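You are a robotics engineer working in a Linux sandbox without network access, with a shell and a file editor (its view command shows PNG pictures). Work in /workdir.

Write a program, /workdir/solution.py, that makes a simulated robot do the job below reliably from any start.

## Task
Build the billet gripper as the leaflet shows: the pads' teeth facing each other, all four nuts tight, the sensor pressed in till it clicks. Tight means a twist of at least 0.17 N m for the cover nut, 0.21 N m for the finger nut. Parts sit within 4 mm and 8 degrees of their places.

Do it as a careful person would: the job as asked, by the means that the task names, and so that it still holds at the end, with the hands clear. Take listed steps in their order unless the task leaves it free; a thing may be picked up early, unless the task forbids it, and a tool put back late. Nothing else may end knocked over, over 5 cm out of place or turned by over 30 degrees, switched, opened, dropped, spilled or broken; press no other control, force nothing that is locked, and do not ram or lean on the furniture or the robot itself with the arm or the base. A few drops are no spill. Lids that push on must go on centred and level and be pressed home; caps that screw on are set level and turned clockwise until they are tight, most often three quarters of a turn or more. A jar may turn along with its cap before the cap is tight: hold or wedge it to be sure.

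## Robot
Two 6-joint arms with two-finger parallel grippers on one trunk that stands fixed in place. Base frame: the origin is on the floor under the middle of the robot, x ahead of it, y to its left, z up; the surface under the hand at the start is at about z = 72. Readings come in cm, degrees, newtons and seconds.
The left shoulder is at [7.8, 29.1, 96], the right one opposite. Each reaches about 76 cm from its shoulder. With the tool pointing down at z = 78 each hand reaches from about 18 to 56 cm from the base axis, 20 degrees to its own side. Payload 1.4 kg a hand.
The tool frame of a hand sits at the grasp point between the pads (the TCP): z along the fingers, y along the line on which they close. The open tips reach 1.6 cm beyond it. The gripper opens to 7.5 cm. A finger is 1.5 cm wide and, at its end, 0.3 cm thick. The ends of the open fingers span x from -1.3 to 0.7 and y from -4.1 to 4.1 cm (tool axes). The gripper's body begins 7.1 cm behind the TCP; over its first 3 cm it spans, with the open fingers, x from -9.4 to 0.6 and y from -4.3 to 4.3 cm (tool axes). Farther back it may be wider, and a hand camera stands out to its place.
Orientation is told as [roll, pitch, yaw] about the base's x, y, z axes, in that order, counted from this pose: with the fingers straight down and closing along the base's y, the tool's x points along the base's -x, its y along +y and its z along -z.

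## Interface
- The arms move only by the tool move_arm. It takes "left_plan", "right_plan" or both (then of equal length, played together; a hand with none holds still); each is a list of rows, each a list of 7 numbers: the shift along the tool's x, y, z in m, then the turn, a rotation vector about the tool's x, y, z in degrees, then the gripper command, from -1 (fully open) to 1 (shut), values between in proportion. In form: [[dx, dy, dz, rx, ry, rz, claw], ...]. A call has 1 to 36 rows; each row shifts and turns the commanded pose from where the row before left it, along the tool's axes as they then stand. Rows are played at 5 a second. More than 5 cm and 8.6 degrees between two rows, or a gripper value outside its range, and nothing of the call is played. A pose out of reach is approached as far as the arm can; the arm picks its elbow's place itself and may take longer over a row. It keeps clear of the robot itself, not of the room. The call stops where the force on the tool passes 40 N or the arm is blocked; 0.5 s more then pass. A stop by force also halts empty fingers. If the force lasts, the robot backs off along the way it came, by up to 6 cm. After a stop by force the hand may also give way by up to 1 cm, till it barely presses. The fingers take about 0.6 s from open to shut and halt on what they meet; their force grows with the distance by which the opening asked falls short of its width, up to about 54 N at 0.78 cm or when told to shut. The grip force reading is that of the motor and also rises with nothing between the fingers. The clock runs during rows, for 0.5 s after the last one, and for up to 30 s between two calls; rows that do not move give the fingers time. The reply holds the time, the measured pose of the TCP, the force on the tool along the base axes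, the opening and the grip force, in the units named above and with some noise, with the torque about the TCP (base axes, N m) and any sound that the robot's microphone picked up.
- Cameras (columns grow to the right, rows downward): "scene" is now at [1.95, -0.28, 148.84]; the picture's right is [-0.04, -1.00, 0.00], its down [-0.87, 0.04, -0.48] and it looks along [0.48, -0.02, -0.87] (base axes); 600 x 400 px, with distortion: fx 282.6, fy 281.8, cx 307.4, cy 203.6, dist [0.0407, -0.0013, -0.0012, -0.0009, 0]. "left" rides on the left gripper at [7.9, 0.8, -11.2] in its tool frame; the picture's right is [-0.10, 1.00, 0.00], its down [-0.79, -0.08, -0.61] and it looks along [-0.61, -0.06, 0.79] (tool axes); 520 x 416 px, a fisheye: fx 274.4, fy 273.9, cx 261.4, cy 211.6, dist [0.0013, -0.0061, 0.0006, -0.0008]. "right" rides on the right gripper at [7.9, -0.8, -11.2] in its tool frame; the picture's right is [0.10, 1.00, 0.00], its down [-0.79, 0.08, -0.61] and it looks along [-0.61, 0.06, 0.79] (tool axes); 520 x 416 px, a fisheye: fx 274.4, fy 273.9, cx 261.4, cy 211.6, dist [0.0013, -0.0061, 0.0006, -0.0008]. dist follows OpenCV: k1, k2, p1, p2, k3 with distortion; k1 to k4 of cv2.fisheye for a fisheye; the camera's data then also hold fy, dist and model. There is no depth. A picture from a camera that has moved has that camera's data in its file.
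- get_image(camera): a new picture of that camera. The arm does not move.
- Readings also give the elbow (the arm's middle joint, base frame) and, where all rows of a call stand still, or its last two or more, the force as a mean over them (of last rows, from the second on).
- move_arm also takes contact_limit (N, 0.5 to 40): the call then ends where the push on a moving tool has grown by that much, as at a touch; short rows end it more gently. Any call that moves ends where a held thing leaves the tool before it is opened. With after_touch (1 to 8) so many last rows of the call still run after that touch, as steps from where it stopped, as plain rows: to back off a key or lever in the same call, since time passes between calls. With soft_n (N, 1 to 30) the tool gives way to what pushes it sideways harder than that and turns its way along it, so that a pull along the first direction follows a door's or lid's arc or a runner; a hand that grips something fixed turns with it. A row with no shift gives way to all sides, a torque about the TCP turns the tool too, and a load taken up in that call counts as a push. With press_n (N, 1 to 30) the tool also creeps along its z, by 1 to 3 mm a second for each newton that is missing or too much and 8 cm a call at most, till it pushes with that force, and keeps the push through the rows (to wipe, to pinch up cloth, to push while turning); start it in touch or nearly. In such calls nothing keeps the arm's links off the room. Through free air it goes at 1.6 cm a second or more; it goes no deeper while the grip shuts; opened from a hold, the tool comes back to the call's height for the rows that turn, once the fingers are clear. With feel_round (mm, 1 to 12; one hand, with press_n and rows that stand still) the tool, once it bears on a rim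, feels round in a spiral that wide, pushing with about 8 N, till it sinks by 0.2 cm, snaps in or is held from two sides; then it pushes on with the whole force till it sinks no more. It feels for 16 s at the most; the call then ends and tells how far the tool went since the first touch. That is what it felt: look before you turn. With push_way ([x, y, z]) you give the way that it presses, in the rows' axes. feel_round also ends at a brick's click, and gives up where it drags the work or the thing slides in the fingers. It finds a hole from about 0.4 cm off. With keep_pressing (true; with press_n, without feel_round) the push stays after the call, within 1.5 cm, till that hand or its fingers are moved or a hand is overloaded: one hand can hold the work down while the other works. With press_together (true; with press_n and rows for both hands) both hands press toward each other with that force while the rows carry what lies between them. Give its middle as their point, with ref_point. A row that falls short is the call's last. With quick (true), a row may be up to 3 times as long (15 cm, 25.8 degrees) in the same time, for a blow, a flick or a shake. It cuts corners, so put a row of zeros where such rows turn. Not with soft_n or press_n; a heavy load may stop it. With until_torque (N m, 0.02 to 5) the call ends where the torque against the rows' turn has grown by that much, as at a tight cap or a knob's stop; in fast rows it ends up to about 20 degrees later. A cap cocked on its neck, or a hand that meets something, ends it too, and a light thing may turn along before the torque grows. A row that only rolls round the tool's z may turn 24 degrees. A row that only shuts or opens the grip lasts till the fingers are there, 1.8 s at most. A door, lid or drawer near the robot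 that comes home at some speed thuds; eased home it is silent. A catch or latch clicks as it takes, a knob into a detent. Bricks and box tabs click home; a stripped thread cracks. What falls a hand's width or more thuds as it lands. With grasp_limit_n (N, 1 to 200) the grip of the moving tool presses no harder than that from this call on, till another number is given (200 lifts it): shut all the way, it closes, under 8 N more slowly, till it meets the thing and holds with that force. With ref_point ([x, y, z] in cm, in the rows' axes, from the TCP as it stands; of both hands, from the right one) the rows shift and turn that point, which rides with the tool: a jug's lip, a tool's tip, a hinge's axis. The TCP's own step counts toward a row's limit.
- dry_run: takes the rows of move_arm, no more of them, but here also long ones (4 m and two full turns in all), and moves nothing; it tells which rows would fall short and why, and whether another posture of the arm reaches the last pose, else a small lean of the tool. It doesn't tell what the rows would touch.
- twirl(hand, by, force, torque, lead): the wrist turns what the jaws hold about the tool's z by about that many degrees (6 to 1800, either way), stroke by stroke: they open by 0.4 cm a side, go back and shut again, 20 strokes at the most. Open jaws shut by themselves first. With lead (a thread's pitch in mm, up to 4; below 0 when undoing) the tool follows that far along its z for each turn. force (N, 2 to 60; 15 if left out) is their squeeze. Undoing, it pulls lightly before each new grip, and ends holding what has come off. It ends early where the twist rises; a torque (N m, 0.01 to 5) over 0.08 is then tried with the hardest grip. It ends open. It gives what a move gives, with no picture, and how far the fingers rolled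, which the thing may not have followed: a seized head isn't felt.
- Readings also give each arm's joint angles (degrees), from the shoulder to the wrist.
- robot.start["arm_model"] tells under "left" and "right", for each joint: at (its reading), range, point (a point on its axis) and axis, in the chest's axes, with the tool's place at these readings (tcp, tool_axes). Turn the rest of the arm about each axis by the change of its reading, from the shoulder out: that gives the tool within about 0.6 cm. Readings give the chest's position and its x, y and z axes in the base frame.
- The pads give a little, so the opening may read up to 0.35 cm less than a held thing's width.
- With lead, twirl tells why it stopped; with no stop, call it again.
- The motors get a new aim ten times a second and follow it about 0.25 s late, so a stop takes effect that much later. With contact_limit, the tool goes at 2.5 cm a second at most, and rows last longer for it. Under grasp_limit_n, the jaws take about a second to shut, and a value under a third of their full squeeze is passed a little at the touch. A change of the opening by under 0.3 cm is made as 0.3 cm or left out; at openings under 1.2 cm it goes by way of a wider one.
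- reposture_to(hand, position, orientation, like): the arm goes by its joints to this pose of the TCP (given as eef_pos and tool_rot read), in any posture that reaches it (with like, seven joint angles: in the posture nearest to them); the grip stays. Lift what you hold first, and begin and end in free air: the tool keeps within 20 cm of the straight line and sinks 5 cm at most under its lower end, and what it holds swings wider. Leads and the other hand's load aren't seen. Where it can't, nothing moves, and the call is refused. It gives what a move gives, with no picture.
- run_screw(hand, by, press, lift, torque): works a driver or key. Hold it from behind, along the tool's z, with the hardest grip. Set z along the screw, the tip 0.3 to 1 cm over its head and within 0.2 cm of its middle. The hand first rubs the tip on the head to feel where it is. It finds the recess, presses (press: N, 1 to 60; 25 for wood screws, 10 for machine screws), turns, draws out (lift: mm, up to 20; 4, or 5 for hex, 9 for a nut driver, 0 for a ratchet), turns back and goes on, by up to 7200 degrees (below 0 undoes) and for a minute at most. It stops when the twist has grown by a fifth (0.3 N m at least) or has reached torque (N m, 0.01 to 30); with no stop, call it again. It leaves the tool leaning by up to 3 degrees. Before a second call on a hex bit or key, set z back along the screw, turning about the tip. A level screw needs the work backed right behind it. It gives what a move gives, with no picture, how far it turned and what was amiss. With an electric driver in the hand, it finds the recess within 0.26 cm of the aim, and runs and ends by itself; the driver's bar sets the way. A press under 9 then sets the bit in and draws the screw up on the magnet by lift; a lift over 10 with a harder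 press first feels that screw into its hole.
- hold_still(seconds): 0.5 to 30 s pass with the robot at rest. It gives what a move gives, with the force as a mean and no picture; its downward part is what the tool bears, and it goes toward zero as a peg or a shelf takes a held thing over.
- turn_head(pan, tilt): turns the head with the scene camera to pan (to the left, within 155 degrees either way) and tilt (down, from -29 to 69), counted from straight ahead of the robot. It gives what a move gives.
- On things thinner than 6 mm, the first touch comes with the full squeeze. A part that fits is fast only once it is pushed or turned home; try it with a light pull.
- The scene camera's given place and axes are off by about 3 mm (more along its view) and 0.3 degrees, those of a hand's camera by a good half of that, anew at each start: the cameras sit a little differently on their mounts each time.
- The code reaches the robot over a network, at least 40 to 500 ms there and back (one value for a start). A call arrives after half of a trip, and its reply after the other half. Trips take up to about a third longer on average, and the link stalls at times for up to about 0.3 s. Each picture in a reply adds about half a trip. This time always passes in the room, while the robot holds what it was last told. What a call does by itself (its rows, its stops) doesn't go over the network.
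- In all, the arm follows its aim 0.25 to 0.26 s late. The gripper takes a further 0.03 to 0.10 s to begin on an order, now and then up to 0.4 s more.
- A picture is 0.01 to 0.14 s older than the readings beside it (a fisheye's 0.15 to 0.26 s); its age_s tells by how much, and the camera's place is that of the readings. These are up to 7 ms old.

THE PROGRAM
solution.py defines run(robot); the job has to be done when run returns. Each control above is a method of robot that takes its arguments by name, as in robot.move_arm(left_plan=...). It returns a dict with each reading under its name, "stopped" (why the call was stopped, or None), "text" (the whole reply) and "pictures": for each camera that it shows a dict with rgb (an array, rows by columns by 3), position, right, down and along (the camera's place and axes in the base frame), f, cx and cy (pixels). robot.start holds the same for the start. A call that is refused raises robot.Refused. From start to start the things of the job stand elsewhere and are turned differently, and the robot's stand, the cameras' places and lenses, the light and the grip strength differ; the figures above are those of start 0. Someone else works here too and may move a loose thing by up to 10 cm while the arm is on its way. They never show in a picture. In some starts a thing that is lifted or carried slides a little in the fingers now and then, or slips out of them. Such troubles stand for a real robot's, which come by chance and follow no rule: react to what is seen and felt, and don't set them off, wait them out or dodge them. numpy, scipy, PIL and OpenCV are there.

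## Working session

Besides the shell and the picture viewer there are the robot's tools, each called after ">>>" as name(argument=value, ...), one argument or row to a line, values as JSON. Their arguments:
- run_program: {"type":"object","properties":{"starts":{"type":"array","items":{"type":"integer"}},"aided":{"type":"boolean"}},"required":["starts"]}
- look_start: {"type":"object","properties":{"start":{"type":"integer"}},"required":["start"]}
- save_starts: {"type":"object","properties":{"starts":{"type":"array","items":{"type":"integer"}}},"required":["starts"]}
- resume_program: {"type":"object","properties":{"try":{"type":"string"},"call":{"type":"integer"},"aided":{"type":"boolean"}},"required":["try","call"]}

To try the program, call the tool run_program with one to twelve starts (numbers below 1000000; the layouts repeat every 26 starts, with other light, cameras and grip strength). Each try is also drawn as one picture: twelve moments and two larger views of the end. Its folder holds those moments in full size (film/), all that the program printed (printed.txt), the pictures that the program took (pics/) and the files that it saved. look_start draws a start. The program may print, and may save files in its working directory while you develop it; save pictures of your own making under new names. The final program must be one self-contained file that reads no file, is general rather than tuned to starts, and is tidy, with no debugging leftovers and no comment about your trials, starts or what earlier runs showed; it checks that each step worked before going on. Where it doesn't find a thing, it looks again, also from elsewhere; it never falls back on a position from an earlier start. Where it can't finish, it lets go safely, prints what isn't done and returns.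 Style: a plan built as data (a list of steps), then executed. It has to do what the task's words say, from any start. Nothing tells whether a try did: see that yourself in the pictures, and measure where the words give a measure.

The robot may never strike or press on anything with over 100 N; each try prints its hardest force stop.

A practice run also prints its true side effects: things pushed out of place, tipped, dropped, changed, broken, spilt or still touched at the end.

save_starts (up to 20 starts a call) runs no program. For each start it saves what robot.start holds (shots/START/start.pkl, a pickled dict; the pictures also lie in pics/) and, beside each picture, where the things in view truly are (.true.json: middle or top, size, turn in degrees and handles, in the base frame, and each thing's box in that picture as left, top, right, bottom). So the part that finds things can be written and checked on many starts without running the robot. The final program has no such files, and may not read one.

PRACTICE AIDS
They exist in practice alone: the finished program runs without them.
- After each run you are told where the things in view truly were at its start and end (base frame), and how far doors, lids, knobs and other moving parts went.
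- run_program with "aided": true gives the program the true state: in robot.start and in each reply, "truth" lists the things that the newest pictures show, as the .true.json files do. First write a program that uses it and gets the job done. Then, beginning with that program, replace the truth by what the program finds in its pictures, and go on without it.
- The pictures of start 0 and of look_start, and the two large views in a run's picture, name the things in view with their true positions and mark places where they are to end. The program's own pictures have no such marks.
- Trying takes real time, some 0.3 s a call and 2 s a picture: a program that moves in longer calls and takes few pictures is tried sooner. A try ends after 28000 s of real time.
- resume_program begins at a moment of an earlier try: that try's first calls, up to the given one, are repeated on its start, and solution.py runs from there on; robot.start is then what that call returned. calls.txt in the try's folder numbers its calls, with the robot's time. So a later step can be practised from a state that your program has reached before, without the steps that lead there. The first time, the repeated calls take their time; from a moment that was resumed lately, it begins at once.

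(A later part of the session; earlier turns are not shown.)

```bash
cd /workdir && cat src/6_look.py
```

```text
# ---------------------------------------------------------------- looking and getting about

APART = 2.5


class Bench:
    """The work place: what stands where, how to look at it, and how to get a hand there."""

    def __init__(self, robot):
        self.robot, self.knowledge = robot, Knowledge()
        self.arms = [Arm(robot, name, self.knowledge) for name in SIDES]
        self.housing, self.top, self.allowed, self.wall = None, None, None, []
        for arm in self.arms:
            picture = self.picture(arm)
            arm.mount = inverse(arm.told) @ picture.told
            self.measure_mount(picture)
            arm.resync()

    def other(self, arm):
        return self.arms[arm is self.arms[0]]

    def loose(self, kind=None):
        return [thing for thing in self.knowledge.things
                if not thing.fitted and thing.holder is None and kind in (None, thing.kind)]

    def obstacles(self, *without):
        things = [thing for thing in self.knowledge.things if thing.holder is None and thing not in without]
        return Obstacles(things, self.wall, TABLE if self.housing is None else self.housing.pose[2, 3])

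    # -------- pictures

    def picture(self, arm):
        """A new picture from a hand's camera, or from the head's for None."""
        camera = arm.name if arm else 'scene'
        picture = Picture(self.robot.get_image(camera=camera)['pictures'][camera])
        picture.arm = arm
        return picture

    def camera(self, picture):
        return self.knowledge.camera(picture.arm, picture)[0]

    def screen(self, picture, loose=True):
        """Notes what may block the picture's view: the arms and the things known so far."""
        back = inverse(self.camera(picture))
        picture.screens = [(thing, thing.kind.shape, back @ thing.world(), 0.08) for thing in self.knowledge.things
                           if loose or thing.fitted or thing.holder]
        for arm in self.arms:
            picture.screens.append((None, gripper_shape(arm.opening), back @ arm.tool(), 0.15 if picture.arm else 2))
            if arm is not picture.arm:
                picture.screens.append((None, arm.shape(), back, 0.5))
        picture.screens.append((None, SHELF, back, 0.5))

    def measure(self, picture, thing, least=0.45):
        """Fits a thing's edges near where it is expected and learns from that; tells whether it was there."""
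        self.screen(picture)
        shape = thing.kind.shape
        expected, H, doubt = self.knowledge.expect(picture.arm, picture, thing)
        points, pixels, _, weights = picture.outline(shape, expected, thing)
        if weights.sum() < 10:
            return None
        motion = picture.motion(expected, points, pixels)
        blur = np.sqrt(np.einsum('nij,jk,nik->n', motion, doubt, motion).mean())
        fits = [picture.fit(shape, expected, doubt, None, thing, (2.5, 1.5, 1, 0.7, 0.7)[2 if blur < 1.2 else 0:])]
        if blur > 2:
            start = picture.slide(shape, expected, int(min(3 * blur, 45)), thing)
            fits.append(picture.fit(shape, expected, doubt, start, thing, (4, 2.5, 1.5, 1, 0.7, 0.7)[1 if blur < 6 else 0:]))
        fit = max(fits, key=lambda fit: fit.quality)
        away = untwist(inverse(expected) @ fit.pose)
        surprise = np.sqrt(away @ np.linalg.solve(doubt, away))
        trace('measure', picture, thing, fit, blur, surprise)
        if fit.quality < least or surprise > 6:
            return False
        self.knowledge.learn(expected, H, doubt, fit)
        return True

    def measure_mount(self, picture):
        """Learns from the open fingertips how the camera sits on its hand."""
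        picture.screens = []
        expected, H, doubt = self.knowledge.expect_fingertips(picture.arm)
        fit = max((picture.fit(FINGERTIPS, expected, doubt, start, None, (4, 2.5, 1.5, 1, 0.7, 0.7))
                   for start in (None, picture.slide(FINGERTIPS, expected, 10))), key=lambda fit: fit.quality)
        if fit.quality > 0.55:
            self.knowledge.learn(expected, H, doubt, fit)

    def look(self, arm, *things):
        """Takes a picture and measures the housing, where it is near, and these things in it."""
        picture = self.picture(arm)
        if np.linalg.norm(self.camera(picture)[:3, 3] - self.housing.centre()) < 38:
            self.measure(picture, self.housing)
        return picture, [self.measure(picture, thing) for thing in things]

    def take_stock(self, picture, centre=None, radius=None):
        """Replaces what is known of the loose things in view by what the picture shows."""
        self.screen(picture, loose=False)
        camera = self.camera(picture)
        view = TopView(picture, camera, self.top, centre, radius)
        inside = np.ones(EXTENT, bool) if centre is None else np.linalg.norm((places() - centre)[..., :2], axis=2) < radius - 3
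        known = self.loose()
        for find in view.find(PARTS + (BLOCK,), self.allowed & inside):
            where = apply(find.pose, find.kind.middle)
            clear = picture.shows(apply(inverse(camera) @ find.pose, find.kind.shape.points)).mean()
            twins = [thing for thing in known if thing.kind is find.kind
                     and np.linalg.norm(thing.centre() - where) < 2 + find.kind.size.max() / 4]
            if twins:
                known.remove(twins[0])
                if clear < 0.6 or (twins[0].verified and not picture.arm and np.linalg.norm(twins[0].centre() - where) < 1):
                    continue
            elif find.score < 0.45 or len(self.knowledge.things) >= 24:
                continue
            thing = twins[0] if twins else self.knowledge.add(find.kind, find.pose)
            self.put(thing, find.pose)
            thing.score = find.score
            thing.verified = bool(picture.arm) and np.linalg.norm(camera[:3, 3] - where) < 30 and clear > 0.6
        for thing in known:
            where, points = thing.centre(), apply(inverse(camera) @ thing.pose, thing.kind.shape.points)
            near = centre is None or np.linalg.norm((where - centre)[:2]) < radius - 3 - thing.kind.size.max() / 2
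            if near and picture.shows(points).mean() > 0.8 and (picture.arm or thing.kind is not BLOCK):
                self.knowledge.things.remove(thing)

    def put(self, thing, T, slack=0.6):
        """Notes that a thing rests on the table in the way that is nearest to this pose."""
        rest = max(thing.kind.rests, key=lambda rest: rest[2, 2] * T[2, 2] if thing.kind.spins == ROUND and len(thing.kind.rests) > 1
                   else rest[2, :3] @ T[2, :3])
        axis = 0 if abs(rest[2, 2]) > 0.9 else 2
        heading = (np.arctan2(T[1, axis], T[0, axis]) - np.arctan2(rest[1, axis], rest[0, axis])) / RAD
        laid = shift(z=self.housing.pose[2, 3]) @ turn('z', heading if thing.kind.period(rest) else 0) @ rest
        laid = shift(*(apply(T, thing.kind.middle) - apply(laid, thing.kind.middle))[:2]) @ laid
        self.knowledge.lay(thing, laid, spread(slack, slack, 0.03, 0.1, 0.1, 8 * slack), self.housing)

    # -------- the head's view

    def face(self, point):
        self.robot.turn_head(pan=float(np.arctan2(point[1], point[0]) / RAD),
                             tilt=float(min(np.arctan2(149 - TABLE, np.hypot(*point[:2])) / RAD, 68)))
        self.knowledge.head_moved()

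    def find_housing(self):
        for target in (None, (52, 0), (40, -35), (40, 35), (15, -50), (15, 50)):
            if target:
                self.face(target)
            picture = self.picture(None)
            self.screen(picture)
            finds = TopView(picture, picture.told).find([HOUSING])
            if finds and finds[0].score > 0.5:
                self.housing = self.knowledge.add(HOUSING, finds[0].pose)
                self.housing.fitted = True
                self.knowledge.lay(self.housing, finds[0].pose, spread(1, 1, 0.2, 0.02, 0.02, 2))
                return
        raise Trouble('the housing is nowhere to be seen')

    def map_table(self, picture):
        """Finds the extent of the table top and the leaflet that stands on it."""
        self.screen(picture, loose=False)
        view = TopView(picture, self.camera(picture))
        back, left, _ = np.moveaxis(apply(inverse(self.housing.pose), places()), -1, 0)
        paper = ((view.colours['white'] > 0.5) & (back > 7) & (back < 60) & (np.abs(left) < 38)).astype(np.uint8)
        outlines, _ = cv2.findContours(cv2.morphologyEx(paper, cv2.MORPH_CLOSE, disc(3)), cv2.RETR_EXTERNAL, cv2.CHAIN_APPROX_SIMPLE)
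        cv2.drawContours(paper, outlines, -1, 1, -1)
        paper &= cv2.dilate(cv2.morphologyEx(paper, cv2.MORPH_OPEN, disc(15)), disc(8))
        if paper.any():
            spots = cv2.convexHull(np.argwhere(paper))[:, 0]
            fill(paper, spots, 1)
            self.wall = [np.c_[CORNER + spots * CELL, np.full(len(spots), TABLE + 32)]]
        near = (np.abs(back) < 36) & (np.abs(left) < 56)
        bare = cv2.morphologyEx((view.colours['table'] > 0.5).astype(np.uint8), cv2.MORPH_OPEN, disc(6))
        top = np.zeros_like(bare)
        fill(top, np.argwhere((bare > 0) & near & (paper == 0)), 1)
        self.top = (top > 0) & (paper == 0) & (view.seen > 0)
        self.allowed = near & (cv2.erode(paper, disc(10)) == 0) & ((cv2.dilate(top, disc(10)) > 0) | (view.seen == 0))

    def survey(self):
        """With the arms out of the way, sees from the head where everything is."""
        for arm in self.arms:
            self.park(arm)
        if self.housing is None:
            self.find_housing()
            self.face(apply(self.housing.pose, (-5, 0, 0)))
        picture = self.picture(None)
        self.measure(picture, self.housing, 0.3)
        if self.top is None:
            self.map_table(picture)
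        self.take_stock(picture)

    # -------- moving

    def raised(self, arm, T, height):
        """The pose lifted to a height, and drawn in towards the shoulder as far as the reach demands."""
        inward = shoulder(arm.side)[:2] - T[:2, 3]
        for back in np.arange(0, 20, 0.5):
            higher = shift(*(back * inward / np.linalg.norm(inward)), max(height - T[2, 3], 0)) @ T
            if arm.room_at(higher) > 1.5:
                return higher
        return T

    def apart(self, arm, q):
        """The least room between the two arms, with this one at q."""
        a, b = arm.balls(q), self.other(arm).balls()
        return (np.linalg.norm(a[:, None, :3] - b[:, :3], axis=2) - a[:, None, 3] - b[:, 3]).min()

    def route(self, arm, goal):
        """The corners of a free way in joint angles, over the obstacles but no higher than they demand."""
        obstacles, start = self.obstacles(), arm.tool()
        carried = np.zeros((0, 3)) if arm.load is None else apply(arm.load.pose, arm.load.kind.shape.points[::3])
        routes = [[self.raised(arm, T, max(start[2, 3], goal[2, 3]) + rise) for T in (start, goal)]
                  for rise in (0, 2, 4, 7, 10, 14, 18, 23)]
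        home = aim(shoulder(arm.side) + (28, 0, 4), 0, 10)
        routes += [[self.raised(arm, start, height), home, self.raised(arm, goal, height)] for height in (92, 100)]
        distance, angle = gap(start, goal)
        margin, height = (0.4, 0.3) if distance < 2.5 and angle < 12 else (1.2, 1.0)
        best = None
        for route in routes:
            corners = [arm.true_joints()] + [joints(arm.side, T) for T in route + [goal]]
            if not np.isfinite(corners).all():
                continue
            legs = [np.linspace(a, b, 2 + int(np.abs(b - a).max() / 1.5)) for a, b in zip(corners, corners[1:])]
            tools = [np.array([forward(arm.side, q) for q in leg]) for leg in legs]
            spare = obstacles.clearance(np.vstack(tools[1:-1]), arm.opening, margin, carried).min() - height
            for leg, end in ((tools[0], 0), (tools[-1], -1)):
                heights = obstacles.clearance(leg, arm.opening, 0.2, carried)
                spare = min(spare, heights.min() - min(heights[end], 0.3) + 0.2)
            if best is None or spare > best[0]:
                best = spare, corners, np.vstack(legs)
            if spare >= 0:
                break
        if best is None or best[0] < -0.8:
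            raise Trouble('no free way for the %s hand' % arm.name)
        return best[1], min(self.apart(arm, q) for q in best[2][::3]) > APART

    def travel(self, arm, goal, wait=2, alone=False):
        """Takes the tool to a pose in free air; the other arm makes way if it has to."""
        corners, clear = self.route(arm, goal)
        if not clear and not alone:
            self.park(self.other(arm))
        readings = [q - arm.error(q) for before, q in zip(corners, corners[1:]) if np.abs(q - before).max() > 0.05]
        why = arm.follow(*readings, pace=1.0 if arm.load is None else 0.6, wait=wait)
        if why:
            raise Trouble('the %s hand was stopped on its way: %s' % (arm.name, why))
        if np.abs(arm.command - arm.q - arm.trail(arm.q, 0)).max() > 4:
            arm.resync()

    def park(self, arm):
        rest = aim((22, 54 * arm.side, 99), 55 * arm.side, 0)
        if gap(arm.tool(), rest)[0] > 5:
            self.travel(arm, rest, wait=0, alone=True)
            arm.resync()

    def viewpoints(self, arm, point, distance, margin=3.0):
        """Tool poses from which the hand's camera sees a point from this far, with the cost of each."""
        ahead = (7.9 - 0.37 * distance, 0, 0.93 * distance - 11.2)
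        tools = np.array([aim(point, heading, tilt) @ shift(*ahead @ -np.eye(3))
                          for heading in range(-180, 180, 10) for tilt in range(-30, 51, 10)])
        costs = posture_cost(arm, tools, 0)
        costs[self.obstacles().clearance(tools, WIDEST, margin) < margin] = np.inf
        return tools[np.isfinite(costs)], costs[np.isfinite(costs)]

    def calibrate(self, arm):
        """Looks at the housing from several sides, which teaches the filter the arm's errors."""
        point = apply(self.housing.pose, (0, 0, 4))
        tools, costs = (np.concatenate(parts) for parts in zip(*(self.viewpoints(arm, point, d, 4.0) for d in (22, 28, 34))))
        angles, chosen = joints(arm.side, tools), []
        for _ in range(min(7, len(tools))):
            novelty = np.min([np.linalg.norm((angles - angles[k]) * [1, 1, 1, 1, 1, 0.6], axis=1) for k in chosen] or [0 * costs], 0)
            distance = np.linalg.norm(tools[:, :3, 3] - point, axis=1)
            chosen.append(int(np.argmax(novelty - 6 * costs - 1.5 * distance)))
        seen = 0
        while chosen:
            k = chosen.pop(int(np.argmin([np.abs(angles[k] - arm.q).max() for k in chosen])) if seen else 0)
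            self.travel(arm, tools[k])
            picture = self.picture(arm)
            if seen < 3:
                self.measure_mount(picture)
            seen += bool(self.measure(picture, self.housing))
        if len(tools) and seen < 3:
            raise Trouble('the %s hand\'s camera does not find the housing' % arm.name)
```

```bash
cd /workdir && cat src/7_fit.py
```

```text
# ---------------------------------------------------------------- handling the parts

class Aim:
    """A held part and the seat that it is meant for."""

    def __init__(self, arm, support, seat, planned):
        self.arm, self.thing, self.support = arm, arm.load, support
        self.relative = min((seat @ turn('z', spin) for spin in self.thing.kind.spins),
                            key=lambda relative: gap(support.pose @ relative, planned)[1])

    def seat(self):
        return self.support.pose @ self.relative

    def tool(self, height, x=0.0, y=0.0):
        """The tool pose that holds the part so far over and beside its seat."""
        return shift(x, y, height) @ self.seat() @ inverse(self.thing.pose)

    def nose(self):
        return apply(self.thing.pose, self.thing.kind.nose)

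    def off(self):
        """How far the part's nose is from its seat, and the part's turn from there in degrees."""
        return -self.arm.miss(self.tool(0), self.nose()) / [1, 1, 1, RAD, RAD, RAD]

    def arc(self, level):
        """If the shoulder alone lowers the part to a level: its turn, the part's x, y and heading there,
        and how these follow the wrist's three joints."""
        J = jacobian(self.arm.side, self.arm.true_joints(), apply(self.arm.tool(), self.nose()))
        J[3:] /= RAD
        off, slope = self.off(), J[:, 1] / J[2, 1]
        return ((level - off[2]) / J[2, 1], (off + slope * (level - off[2]))[[0, 1, 5]],
                (J - np.outer(slope, J[2]))[[0, 1, 5], 3:])

    def steer(self, level, spot):
        """Turns the wrist until the shoulder's arc would take the part to this spot of the level."""
        arm = self.arm
        within = np.array([0.05, 0.05, 99 if self.thing.kind.spins == ROUND else 5 / self.thing.kind.size.max()])
        for k in range(5):
            _, landing, J = self.arc(level)
            miss, J = (np.r_[spot, 0] - landing) / within, J / within[:, None]
            if np.linalg.norm(miss) < 1 + 0.2 * k:
                return
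            used = [0, 1, 2] if abs(miss[2]) > 0.7 else [0, 1]
            change = np.zeros(6)
            change[3:][used] = np.linalg.lstsq(J[:, used], miss, rcond=None)[0]
            change[3:] *= np.linalg.norm(J * change[3:], axis=0) > 0.6
            arm.nudge(change)

    def swing(self, level, pace=0.4):
        """Takes the part to a level with the shoulder, the wrist resting in the middle of its friction."""
        arm, change = self.arm, np.zeros(6)
        change[1] = self.arc(level)[0]
        taut = np.where([0, 1, 0, 1, 1, 1], arm.q + arm.trail(arm.q, np.sign(change)), arm.command)
        rows = 1 + int(abs(change[1]) / pace)
        arm.play(*(taut + change * k / rows for k in range(rows + 1)))


class Fitter(Bench):
    """Fetches the parts and fits them."""

    def __init__(self, robot):
        super().__init__(robot)
        self.built = {}

    def seat(self, step):
        return self.built[step.support].pose @ step.seat

    # -------- choosing

    def free_spots(self, thing, count=10):
        """Poses on the bare table, clear of everything else, in which a thing could be set down."""
        kind = thing.kind
        taken = np.zeros(EXTENT, np.uint8)
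        for other in self.knowledge.things:
            if other is not thing and other.holder is None:
                fill(taken, cells(apply(other.pose, other.kind.shape.corners())), 1)
        fill(taken, cells(apply(self.housing.pose, square(-9.5, 5.5, -12, 12, 0))), 1)
        width = cv2.distanceTransform((self.top & (taken == 0)).astype(np.uint8), cv2.DIST_L2, 5) * CELL
        points, rest = places()[::4, ::4].reshape(-1, 3), kind.rests[0]
        spare = width[::4, ::4].ravel() - np.linalg.norm(np.ptp(apply(rest, kind.shape.corners()), axis=0)[:2]) / 2
        reach = np.array([np.linalg.norm((points - shoulder(arm.side))[:, :2], axis=1) for arm in self.arms])
        merit = np.minimum(spare, 4) - 0.15 * np.abs(reach.min(0) - 38) - 0.3 * np.maximum(reach.max(0) - 54, 0) * (reach.max(0) < 66)
        merit[(spare < 1.5) | (points[:, 0] < 22)] = -np.inf
        spots = []
        while len(spots) < count and np.isfinite(merit.max()):
            spots.append(points[merit.argmax()])
            merit[np.linalg.norm(points - spots[-1], axis=1) < 8] = -np.inf
        return [shift(*spot[:2], self.housing.pose[2, 3]) @ turn('z', heading) @ rest
                for spot in spots for heading in range(0, kind.period(rest), 20) or [0]]

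    def plan(self, thing, step, favourite=None):
        obstacles = self.obstacles(thing)
        carry = plan_carry(thing.kind, thing.pose, self.seat(step), step.rise, [], self.arms, obstacles, favourite)
        if carry is None or carry.cost > 7:
            carry = plan_carry(thing.kind, thing.pose, self.seat(step), step.rise, self.free_spots(thing),
                               self.arms, obstacles, favourite)
        return carry

    def choose(self, step):
        things = sorted(self.loose(step.kind), key=lambda thing: -thing.score)
        things = things[:step.kind.count - sum(thing.kind is step.kind for thing in self.built.values())]
        carries = [(thing, self.plan(thing, step)) for thing in things]
        carries = [(thing, carry) for thing, carry in carries if carry]
        if not carries:
            raise Trouble('no %s is within reach' % step.kind.name)
        return min(carries, key=lambda pair: pair[1].cost)

    # -------- picking up and setting down

    def inspect(self, arm, point, then):
        """Looks closely, and from well above, at what lies round a point."""
        tools, costs = (np.concatenate(parts) for parts in zip(*(self.viewpoints(arm, point, d) for d in (21, 26, 32))))
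        if not len(tools):
            raise Trouble('the %s hand cannot get a view' % arm.name)
        rays = (tools @ arm.mount)[:, :3, 3] - point
        distance = np.linalg.norm(rays, axis=1)
        detour = np.abs(joints(arm.side, tools) - joints(arm.side, then)).max(1)
        arm.claw = -1.0
        self.travel(arm, tools[np.argmin(0.5 * costs + detour / 30 + distance / 8 + 8 * ramp(rays[:, 2] / distance, 0.8, 0.2))])
        picture, _ = self.look(arm)
        self.take_stock(picture, point, 17)
        return picture

    def pick(self, thing, carry):
        """Takes hold of a thing and lifts it; tells whether it was still where it had been seen."""
        arm, grasp = carry.arm, carry.grasp
        relative = inverse(thing.pose) @ carry.source.tool
        arm.open_to(max(carry.source.opening, 4.5) if self.obstacles().clearance(
            (shift(z=2.5) @ carry.source.tool)[None], 4.5) > 0.5 else carry.source.opening)
        self.travel(arm, shift(z=2.5) @ carry.source.tool)
        if not self.look(arm, thing)[1][0]:
            return False
        if gap(thing.pose @ relative, carry.source.tool)[0] > 1:
            return False
        arm.open_to(carry.source.opening)
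        arm.settle(shift(z=2.2) @ thing.pose @ relative, within=(0.12, 0.4, 2.0))
        if not self.look(arm, thing)[1][0]:
            return False
        arm.glide(shift(z=0.1) @ thing.pose @ relative)
        arm.settle(thing.pose @ relative, within=(0.08, 0.1, 1.5), tries=3)
        meant = thing.pose @ relative
        trace('pick miss', arm.miss(meant, (0, 0, TIP)) * [1, 1, 1, 57, 57, 57])
        arm.set_jaws(0)
        trace('closed', arm.opening, grasp.grip.width)
        if not -0.45 < arm.opening - grasp.grip.width < 0.25:
            arm.set_jaws(carry.source.opening)
            self.withdraw(arm)
            return False
        swung = 1 + abs(grasp.grip.skew) / 4
        self.knowledge.hold(thing, arm, meant, grasp.held, spread(0.03 * swung, 0.02, 0.03 * swung, 0.5, 0.7 * swung, 0.5))
        arm.load, arm.width = thing, arm.opening
        self.withdraw(arm, 2.5)
        self.check_load(arm)
        return True

    def withdraw(self, arm, height=3.0):
        tool = arm.tool()
        why = arm.glide(self.raised(arm, tool, tool[2, 3] + height), wait=2)
        if why:
            raise Trouble('the %s hand was stopped: %s' % (arm.name, why))

    def check_load(self, arm, *others):
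        """Measures the held thing, allowing for more slip if it is not where it was."""
        thing = arm.load
        if arm.opening < arm.width - 0.3:
            raise Trouble('the %s has slipped out of the hand' % thing.kind.name)
        picture, _ = self.look(arm, *others)
        for slip in (0, 0.1, 0.4):
            self.knowledge.loosen(thing, spread(slip, 0, slip, 0, 25 * slip, 0))
            if self.measure(picture, thing) is not False:
                return
        raise Trouble('the %s is not seen in the hand' % thing.kind.name)

    def let_go(self, arm, opening):
        arm.load = None
        arm.resync()
        arm.set_jaws(opening)

    def set_down(self, carry):
        arm, thing = carry.arm, carry.arm.load
        self.travel(arm, shift(z=3) @ carry.target.thing @ inverse(thing.pose))
        self.check_load(arm)
        goal = carry.target.thing @ inverse(thing.pose)
        arm.glide(shift(z=0.5) @ goal)
        arm.glide(shift(z=-0.15) @ goal, pace=0.1)
        where = thing.world()
        self.let_go(arm, carry.target.opening)
        self.put(thing, where, 0.2)
        self.withdraw(arm)

    def fetch(self, step):
        """Gets a part into a hand that can take it to its seat."""
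        for _ in range(12):
            thing, carry = self.choose(step)
            trace('carry', step.name, carry.arm.name, carry.cost, 'final' if carry.final else 'relay', carry.grasp.grip, tilt_of(carry.source.tool), tilt_of(carry.target.tool))
            picture = self.inspect(carry.arm, thing.centre(), carry.source.tool)
            if thing not in self.loose() or not self.measure(picture, thing):
                continue
            carry = self.plan(thing, step, carry.arm)
            if carry and self.pick(thing, carry):
                if carry.final:
                    return carry
                self.set_down(carry)
        raise Trouble('the %s could not be picked up' % step.kind.name)

    # -------- fitting

    def call_witness(self, arm, point):
        """Brings the other hand's camera to see the held part from another side; gives that arm if it can."""
        other, thing = self.other(arm), arm.load
        tools, costs = (np.concatenate(parts) for parts in zip(*(self.viewpoints(other, point, d) for d in (20, 24, 29))))
        tools, costs = np.concatenate([tools, other.tool()[None]]), np.r_[costs, -1.0]
        rays = point - (tools @ other.mount)[:, :3, 3]
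        distance = np.linalg.norm(rays, axis=1)
        own = (point - (arm.tool() @ arm.mount)[:3, 3])[:2]
        across = np.abs(rays[:, 0] * own[1] - rays[:, 1] * own[0]) / np.linalg.norm(own) / distance
        merit = 6 * np.minimum(across, 0.75) - distance / 6 - 0.4 * costs
        merit[-1] -= 9 * (rays[-1] @ (tools[-1] @ other.mount)[:3, 2] < 0.8 * distance[-1])
        hand, points = gripper_shape(arm.opening), apply(thing.pose, thing.kind.shape.points[::3])
        options = []
        for k in np.argsort(-merit)[:150]:
            if len(options) < 25 and self.apart(other, joints(other.side, tools[k])) > APART + 1:
                eye = apply(inverse(arm.tool()), (tools[k] @ other.mount)[:3, 3])
                options.append((merit[k] - 4 * hand.hides(points, eye, 0.1).mean(), k))
        for _, k in sorted(options, reverse=True)[:6]:
            if k == len(tools) - 1:
                return other
            if self.route(other, tools[k])[1]:
                self.travel(other, tools[k])
                return other
        return None

    def line_up(self, step, arm, planned):
        """Holds the part over its seat and measures both, from two sides where the other hand can help."""
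        thing, support = arm.load, self.built[step.support]
        aim_at = Aim(arm, support, step.seat, planned)
        seen = [] if support is self.housing else [support]
        self.travel(arm, aim_at.tool(step.rise + 1.3))
        self.check_load(arm, *seen)
        trace('hover', aim_at.off())
        witness = self.call_witness(arm, apply(thing.world(), thing.kind.nose))
        if witness:
            self.look(witness, *seen, thing)
            trace('witness', aim_at.off())
        arm.glide(aim_at.tool(step.rise + 0.6), wait=2)
        trace('lower', aim_at.off())
        self.check_load(arm, *seen)
        trace('own', aim_at.off())
        if witness:
            self.look(witness, *seen, thing)
            trace('witness', aim_at.off())
        return aim_at

    def tap_in(self, aim_at, level, depth=0.3, taps=24):
        """Taps the part on the rim in a widening pattern until it sinks past this level."""
        arm = aim_at.arm
        arm.settle(aim_at.tool(level + 0.6), aim_at.nose(), (0.25, 0.3, 0.8), tries=2)
        arm.play(arm.q + arm.trail(arm.q, 0))
        for k in range(taps):
            spot = 0.06 * np.sqrt(k) * np.array([np.cos(2.4 * k), np.sin(2.4 * k)])
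            for _ in range(3):
                if aim_at.off()[2] < level + 0.25:
                    aim_at.swing(level + 0.6, 1)
            aim_at.steer(level, spot)
            before = aim_at.arc(level)[1]
            aim_at.swing(level - 0.8)
            trace('tap', spot, before, aim_at.arc(level)[1], aim_at.off())
            if aim_at.off()[2] < level - depth:
                return True
        return False

    def insert(self, step, aim_at, enough=0.25):
        """Works the part down until it is no higher than this over its seat; gives the height."""
        level = step.rise
        for _ in range(4):
            if not self.tap_in(aim_at, level):
                break
            aim_at.arm.glide(aim_at.tool(-0.4), pace=0.12)
            trace('down', aim_at.off())
            level = aim_at.off()[2]
            if level < enough:
                return level
        raise Trouble('the %s does not go in' % step.name)

    def settle_in(self, step, height=0.0, lean=0.2, play=1.0):
        """Notes that a fitted part is so far over its seat, and how far it may lean and have turned."""
        self.knowledge.lay(self.built[step.name], shift(z=height) @ self.seat(step),
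                           spread(0.06, 0.06, 0.06 + lean / 30, lean, lean, play), self.built[step.support])

    def leave(self, step, carry, height=0.0):
        arm, thing = carry.arm, carry.arm.load
        self.let_go(arm, carry.target.opening)
        thing.fitted, self.built[step.name] = True, thing
        self.settle_in(step, height, thing.kind.lean)
        self.withdraw(arm, step.rise + 0.3)
        self.look(arm, thing)
```

```bash
cd /workdir && cat src/8_nuts.py src/9_steps.py dev.py build.sh ed.py; cat solution.py | head -50
```

```text
# ---------------------------------------------------------------- nuts

PITCH, THREAD = 0.1, 0.6


class Stroke:
    """A hand's hold on a nut, and the headings through which it can turn it clockwise."""

    def __init__(self, arm, held, headings, costs, seat):
        self.arm, self.held, self.headings, self.costs, self.seat = arm, held, headings, costs, seat

    def tool(self, heading, height):
        return pose(self.seat()[:3, 3] + height * UP) @ turn('z', heading) @ self.held

    def sweep(self, start, end, height):
        way = np.linspace(start, end, 2 + int(abs(end - start) / 7.6))[1:]
        why = self.arm.follow(*(self.arm.reading_for(self.tool(heading, height)) for heading in way))
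        if why:
            raise Trouble('the %s hand was stopped: %s' % (self.arm.name, why))


def plan_stroke(holds, span, seat, rise, obstacles):
    """Of these arms and tool poses in the nut's frame, the one that turns the nut far with little strain."""
    headings, best = np.arange(180, -181, -5), (-np.inf, None)
    for arm, held in holds:
        tools = np.array([pose(seat()[:3, 3]) @ turn('z', heading) @ held for heading in headings])
        costs = posture_cost(arm, tools, rise, 3.0)
        free = costs < 6
        free[free] = obstacles.clearance(tools[free], span + 0.9) > 0.02
        for limit in (1.5, 2, 2.5, 3, 4, 6):
            for first, last in np.flatnonzero(np.diff(np.r_[0, free & (costs < limit), 0])).reshape(-1, 2):
                merit = min(5 * (last - first - 1), 170) - 20 * limit
                if merit > best[0] and last - first > 5:
                    best = merit, Stroke(arm, held, headings[first:last], costs[first:last], seat)
    if best[1] is None:
        raise Trouble('there is no room to turn the nut')
    return best[1]


class Builder(Fitter):
    """Does the steps of the plan."""

    def place(self, step):
        """Lowers a part onto its seat."""
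        carry = self.fetch(step)
        aim_at = self.line_up(step, carry.arm, carry.target.thing)
        self.insert(step, aim_at)
        self.leave(step, carry)

    def screw(self, step):
        """Puts a nut on its stud and tightens it."""
        if step.name not in self.built:
            self.start_thread(step)
        self.tighten(step)

    def start_thread(self, step):
        carry = self.fetch(step)
        arm, nut = carry.arm, carry.arm.load
        stroke = plan_stroke([(arm, inverse(nut.pose))], arm.width, lambda: shift(z=THREAD) @ self.seat(step), step.rise,
                             self.obstacles())
        easiest = stroke.headings[np.argmin(stroke.costs - stroke.headings / 100)]
        trace('stroke', tilt_of(stroke.held), stroke.headings[[0, -1]], easiest)
        for _ in range(3):
            aim_at = self.line_up(step, arm, stroke.tool(easiest, 0) @ nut.pose)
            stroke.held = inverse(nut.pose)
            if self.tap_in(aim_at, step.rise, 0.2):
                stroke.sweep(easiest, stroke.headings[0], -0.4)
                stroke.sweep(*stroke.headings[[0, -1]], -0.6)
                low = aim_at.off()[2]
                trace('turned', aim_at.off())
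                aim_at.swing(low + 1.5)
                trace('pulled', aim_at.off())
                if aim_at.off()[2] < low + 0.7:
                    return self.leave(step, carry, THREAD - 0.05)
        raise Trouble('the %s does not take the thread' % step.name)

    def tighten(self, step):
        nut, width = self.built[step.name], step.kind.grips[0].width
        height = (inverse(self.seat(step)) @ nut.pose)[2, 3]
        holds = [(arm, shift(z=0.1) @ grasp.held) for arm in self.arms for grasp in grasps(step.kind) if -11 < tilt_of(grasp.held) < 56]
        stroke = plan_stroke(holds, width, lambda: self.seat(step), 2.5, self.obstacles(nut))
        arm, first, last = stroke.arm, stroke.headings[0], stroke.headings[-1]
        trace('stroke', arm.name, tilt_of(stroke.held), first, last, height)
        arm.open_to(width + 1.1)
        self.travel(arm, stroke.tool(first, height + 2.3))
        self.look(arm, nut)
        arm.settle(stroke.tool(first, height + 2), within=(0.15, 0.4, 2))
        arm.glide(stroke.tool(first, height + 0.1))
        for _ in range(int(10 * 360 / (first - last))):
            trace('start', arm.miss(stroke.tool(first, height), (0, 0, TIP))[:3])
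            arm.settle(stroke.tool(first, height), within=(0.3, 0.2, 3), tries=2)
            arm.set_jaws(0, grasp_limit_n=35)
            if abs(arm.opening - width + 0.15) > 0.3:
                raise Trouble('the jaws miss the %s' % step.name)
            heading = first
            while heading > last and arm.twist() < step.torque + 0.2:
                snug = heading < first and arm.twist() > 0.2
                if snug:
                    arm.set_jaws(0, grasp_limit_n=200)
                angle = min(heading - last, 4 if snug else max(30, 360 * (height - 0.06) / PITCH))
                stroke.sweep(heading, heading - angle, height)
                heading, height = heading - angle, max(height - PITCH * angle / 360, 0)
                trace('stroke', heading, height * 10, arm.opening, arm.twist(), arm.reply[arm.name + '_torque'], arm.miss(stroke.tool(heading, height), (0, 0, TIP))[:3])
            tight = arm.twist() >= step.torque + 0.2
            self.let_go(arm, width + 1.1)
            self.settle_in(step, 0 if tight else height)
            if tight:
                return self.withdraw(arm)
            stroke.sweep(last, first, height)
        raise Trouble('the %s does not get tight' % step.name)

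    def press(self, step):
        """Stands the sensor in its bracket, then takes it from above and presses it in."""
        if step.name not in self.built:
            carry = self.fetch(step)
            aim_at = self.line_up(step, carry.arm, carry.target.thing)
            self.leave(step, carry, self.insert(step, aim_at, step.rise - 0.5))
        sensor, grip = self.built[step.name], step.kind.grips[0]
        obstacles, options = self.obstacles(sensor), []
        holds = np.array([aim((0, 0, 3.4), heading, tilt) @ shift(z=-TIP) for heading in range(-180, 180, 10) for tilt in range(-10, 51, 5)])
        tools = self.seat(step) @ holds
        for arm in self.arms:
            costs = posture_cost(arm, tools, 4.5, 3.0) + np.abs(tilt_of(tools) - 10) / 8
            costs[obstacles.clearance(tools, grip.width + 1.4, 0.4) < 0.1] = np.inf
            options.append((costs.min(), arm.side, arm, holds[costs.argmin()]))
        cost, _, arm, held = min(options)
        trace('press', cost, arm.name, tilt_of(held))
        if not np.isfinite(cost):
            raise Trouble('the sensor is out of reach')
        arm.open_to(grip.width + 1.4)
        self.travel(arm, pose(sensor.pose[:3, 3] + 3.2 * UP, self.seat(step)[:3, :3]) @ held)
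        self.look(arm, sensor)
        goal = pose(apply(sensor.pose, (0, 0, 3.4)) - 3.4 * UP, self.seat(step)[:3, :3]) @ held
        arm.settle(shift(z=3) @ goal, within=(0.15, 0.4, 2))
        arm.glide(goal)
        arm.settle(goal, within=(0.1, 0.2, 2), tries=3)
        arm.set_jaws(0)
        trace('closed', arm.opening, arm.miss(goal, (0, 0, TIP)))
        for force in range(3, 31, 3):
            arm.play(arm.q + arm.strain(arm.q, -force * UP, (0, 0, TIP)), pace=0.3, wait=2)
            trace('push', force, arm.miss(goal, (0, 0, TIP)) * [1, 1, 1, 57, 57, 57], arm.reply[arm.name + '_force'], arm.opening)
            if 'click' in arm.reply['text']:
                break
        arm.play(arm.q, pace=0.4)
        self.let_go(arm, grip.width + 1.4)
        self.withdraw(arm, 4)

# ---------------------------------------------------------------- the plan

def at(x, y, z, heading=0):
    return shift(x, y, z) @ turn('z', heading)


# The seat is counted in the support's frame; `rise` is how far over it the part first meets the work.
Step = namedtuple('Step', 'name action kind support seat rise torque', defaults=(0,))
STEPS = [
    Step('piston', Builder.place, PISTON, 'housing', at(0, 0, 2.8), 3.66),
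    Step('left slider', Builder.place, SLIDER, 'housing', at(0, 3.98, 4.5, 90), 1.96),
    Step('right slider', Builder.place, SLIDER, 'housing', at(0, -3.98, 4.5, 90), 1.96),
    Step('cover', Builder.place, COVER, 'housing', at(0, 0, 6.52, 90), 3.55),
    Step('left cover nut', Builder.screw, COVER_NUT, 'housing', at(0, 8.62, 7.53), 1.02, 0.17),
    Step('right cover nut', Builder.screw, COVER_NUT, 'housing', at(0, -8.62, 7.53), 1.02, 0.17),
    Step('left finger', Builder.place, FINGER, 'left slider', at(0, 3.96, 3.05, 180), 2.55),
    Step('right finger', Builder.place, FINGER, 'right slider', at(0, 3.96, 3.05, 180), 2.55),
    Step('left finger nut', Builder.screw, FINGER_NUT, 'left slider', at(0, 0, 4.55), 1.05, 0.21),
    Step('right finger nut', Builder.screw, FINGER_NUT, 'right slider', at(0, 0, 4.55), 1.05, 0.21),
    Step('left pad', Builder.place, PAD, 'left finger', at(0.41, -3.695, 0.55, 0), 1.15),
    Step('right pad', Builder.place, PAD, 'right finger', at(-0.41, -3.695, 0.55, 180), 1.15),
    Step('sensor', Builder.press, SENSOR, 'housing', at(-4.09, -8.22, 4.08), 1.76),
]
"""development helpers: tracing, drawing, state saving"""
import sys,pickle,time,os,traceback
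import main
from main import *
np.set_printoptions(precision=2,suppress=True,linewidth=220)
class Spy:
    def __init__(s,robot): s._r=robot; s.calls=0; s.start=robot.start; s.Refused=robot.Refused; s.truth=None; s.npic=0; s.time=0
    def __getattr__(s,n):
        if n.startswith('_'): raise AttributeError(n)
        f=getattr(s._r,n)
        def g(**k):
            r=f(**k); s.calls+=1; s.npic+=n=='get_image'; s.time=r.get('time',s.time)
            if r.get("truth"): s.truth=r["truth"]
            extra=[l for l in r['text'].split('\n') if not l.startswith(('left','right','chest','head','time'))]
            if extra and n!='get_image': print('   #%d %s: %s'%(s.calls,n,extra))
            return r
        return g
QUIET=set(); SPY=[None]; SAVE=[True]
def overlay(picture,items,size=420,gain=1.4):
    a=np.clip(255*(picture.rgb[:,:,::-1]/255.*gain)**0.8,0,255).astype(np.uint8)
    U=np.vstack([picture.outline(sh,T,o)[1] for sh,T,o in items]+[np.zeros((0,2))]); h,w=a.shape[:2]
    c=(max(0,int(U[:,0].min())-14),max(0,int(U[:,1].min())-14),min(w,int(U[:,0].max())+14),min(h,int(U[:,1].max())+14)) if len(U) else (0,0,w,h)
    k=size/max(c[2]-c[0],c[3]-c[1]); a=cv2.resize(a[c[1]:c[3],c[0]:c[2]],None,fx=k,fy=k,interpolation=cv2.INTER_CUBIC)
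    for u in (U-c[:2]+.5)*k-.5: cv2.circle(a,(int(u[0]*16),int(u[1]*16)),13,(0,0,255),-1,cv2.LINE_AA,4)
    return a[::-1,::-1].copy() if picture.fisheye else a
def trace(what,*a):
    c=SPY[0].calls if SPY[0] else 0
    if what=='measure':
        picture,thing,fit,blur,surprise=a
        if SPY[0] and picture.arm:
            with open('meas.pkl','ab') as f: pickle.dump(dict(c=c,arm=picture.arm.name,q=picture.arm.q,cmd=picture.arm.command,mount=picture.arm.mount,kind=thing.kind.name,held=thing.holder and thing.holder.name,T=fit.pose,told=fit.told,quality=fit.quality,npic=SPY[0].npic),f)
        if thing.kind.name not in QUIET or surprise>3.5 or fit.quality<.55: print('  #%d %s sees %s%s q%.2f n%d blur %.1f surprise %.1f'%(c,picture.arm.name[0] if picture.arm else 'head',thing.kind.name,'(held)' if thing.holder else '',fit.quality,fit.amount,blur,surprise))
        if SAVE[0]:
            os.makedirs('m',exist_ok=True); im=overlay(picture,[(thing.kind.shape,fit.pose,thing)]); cv2.putText(im,'%d q%.2f'%(c,fit.quality),(3,14),0,.5,(0,255,255),1); cv2.imwrite('m/%04d_%s.jpg'%(c,thing.kind.name.replace(' ','')),im)
    else: print('#%d'%c,what,*[np.round(x,2) if isinstance(x,(float,np.floating)) else x for x in a])
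main.trace=trace
def spy(robot): SPY[0]=Spy(robot); return SPY[0]
KINDS={k.name:k for k in PARTS+(HOUSING,BLOCK)}
class P(pickle.Pickler):
    def persistent_id(s,o):
        if isinstance(o,Kind): return o.name
        if isinstance(o,Spy): return 'robot'
class U(pickle.Unpickler):
    def persistent_load(s,i): return SPY[0] if i=='robot' else KINDS[i]
def save(b,tag):
    with open('state_%s.pkl'%tag,'wb') as f: P(f).dump((b,SPY[0].calls))
    print('== saved',tag,'at call',SPY[0].calls,'time',SPY[0].time,'real %.0f'%(time.time()-T0))
def load(run,tag):
    b,c=U(open('/workdir/runs/%s/state_%s.pkl'%(run,tag),'rb')).load()
    if SPY[0]: SPY[0].calls=c
    b.knowledge.arms=b.arms; b.__class__=Builder
    return b
def fresh(robot):
    b=Builder(robot); b.survey(); b.built['housing']=b.housing; stock(b)
    for a in b.arms: b.calibrate(a); b.park(a)
    print(b.housing.pose[:3,3],heading(b.housing.pose),[b.knowledge.errors[a.slot][[0,1,2,3,4,5,24,25,26]] for a in b.arms])
    return b
def tru(b,name):
    for t in SPY[0].truth or []:
        if name in t['name']: print('   TRUE',t['name'],t['centre'],t['yaw'],t['tilt'])
def heading(T,k=0): return np.arctan2(T[1,k],T[0,k])/RAD
def stock(b):
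    print('stock:','; '.join('%s %.2f %s %.0f'%(t.kind.name,t.score,t.centre().round(1),heading(t.world(),2*(t.kind is SENSOR))) for t in b.knowledge.things))
T0=time.time()

def meas(run):
    out=[]
    with open('/workdir/runs/%s/meas.pkl'%run,'rb') as f:
        while True:
            try: out.append(pickle.load(f))
            except EOFError: return out

_play=Arm.play; LOUD=[False]
def play(self,*c,**k):
    c0,q0=self.command.copy(),self.q.copy(); r=_play(self,*c,**k)
    with open('play.pkl','ab') as f: pickle.dump(dict(c=SPY[0].calls,arm=self.name,c0=c0,q0=q0,c1=self.command.copy(),q1=self.q.copy(),n=len(c),k=k,load=self.load and self.load.kind.name,force=self.reply[self.name+'_force'],torque=self.reply[self.name+'_torque'],opening=self.opening),f)
    if LOUD[0]: print('   #%d dc'%SPY[0].calls,self.command-c0,'dq',self.q-q0,'lag',self.command-self.q)
    return r
Arm.play=play
def plays(run):
    out=[]
    with open('/workdir/runs/%s/play.pkl'%run,'rb') as f:
        while True:
            try: out.append(pickle.load(f))
            except EOFError: return out
_follow=Arm.follow
def follow(self,*r,**k):
    a=r[-2] if len(r)>1 else self.q; res=_follow(self,*r,**k)
    if r:
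      with open('follow.pkl','ab') as f: pickle.dump(dict(c=SPY[0].calls,arm=self.name,a=a,b=r[-1],q=self.q,cmd=self.command,k=k,load=self.load and self.load.kind.name,com=None if self.load is None else apply(self.load.pose,self.load.kind.middle),by=sys._getframe(1).f_code.co_name+'/'+sys._getframe(2).f_code.co_name),f)
    return res
Arm.follow=follow
def logs(run,name):
    out=[]
    try:
      with open('/workdir/runs/%s/%s.pkl'%(run,name),'rb') as f:
        while True: out.append(pickle.load(f))
    except (EOFError,FileNotFoundError): return out
def snap(b,a,name,point=None,r=70,k=4):
    p=b.picture(a); im=np.clip(255*(p.rgb[:,:,::-1]/255.*1.4)**0.75,0,255).astype(np.uint8)
    if point is not None:
        u=p.project(apply(inverse(b.camera(p)),point)); im=cv2.resize(cv2.getRectSubPix(im,(2*r,2*r),(float(u[0]),float(u[1]))),None,fx=k,fy=k,interpolation=cv2.INTER_CUBIC)
    cv2.imwrite('s_%s.png'%name,im[::-1,::-1] if a else im)
cat /workdir/src/[0-9]*.py > /workdir/main.py
python /workdir/chk.py
def sub(f,a,b,n=1):
    import glob
    f=glob.glob('/workdir/src/%s*'%f)[0] if isinstance(f,int) else f
    s=open(f).read(); assert a in s,(f,a); open(f,'w').write(s.replace(a,b,n))
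def between(f,a,z,b):
    import glob
    f=glob.glob('/workdir/src/%s*'%f)[0] if isinstance(f,int) else f
    s=open(f).read(); i=s.index(a); j=s.index(z,i+1) if z else len(s); open(f,'w').write(s[:i]+b+s[j:])
import sys; sys.path.insert(0,'/workdir')
from dev import *
def run(robot):
    robot=spy(robot); k=Knowledge(); a=Arm(robot,'right',k); l=Arm(robot,'left',k)
    l.play(joints(1,aim((22,54,99),55,0))); a.play(joints(-1,aim((42,-30,95),0,10))); a.resync()
    rng=np.random.default_rng(1); out=[]; t=time.time(); O=Obstacles([],[],72)
    for i in range(2500):
        while True:
            p=np.array([rng.uniform(12,30),rng.uniform(-62,22),73+rng.uniform(0,1)**1.5*27])
            h=np.arctan2(p[1]+30,p[0]-6)/RAD+rng.uniform(-100,100)
            T=aim(p,h,rng.uniform(-40,70))
            Ts=np.array([shift(x)@T for x in np.arange(24,-1,-.75)]); ok=room(joints(-1,Ts))>2
            if ok.sum()<12 or apply(T,HAND[:,:3])[:,2].min()<72: continue
            i0=ok.argmax(); n=np.r_[ok[i0:],False].argmin(); Ts=Ts[i0:i0+n]
            if n>10 and Ts[0,0,3]>33: break
        P=[a.told]+list(Ts)
        rows=[[*map(float,untwist(inverse(x)@y)/[100,100,100,RAD,RAD,RAD]),-1.] for x,y in zip(P,P[1:])]
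        try: txt=robot._r.dry_run(right_plan=rows)['text']
        except robot.Refused as e: txt='REFUSED '+str(e)
        out.append((Ts,txt))
        if i<3: print(txt[:300])
        if time.time()-t>450: break
    print(len(out),time.time()-t); pickle.dump(out,open('dry.pkl','wb'))
```

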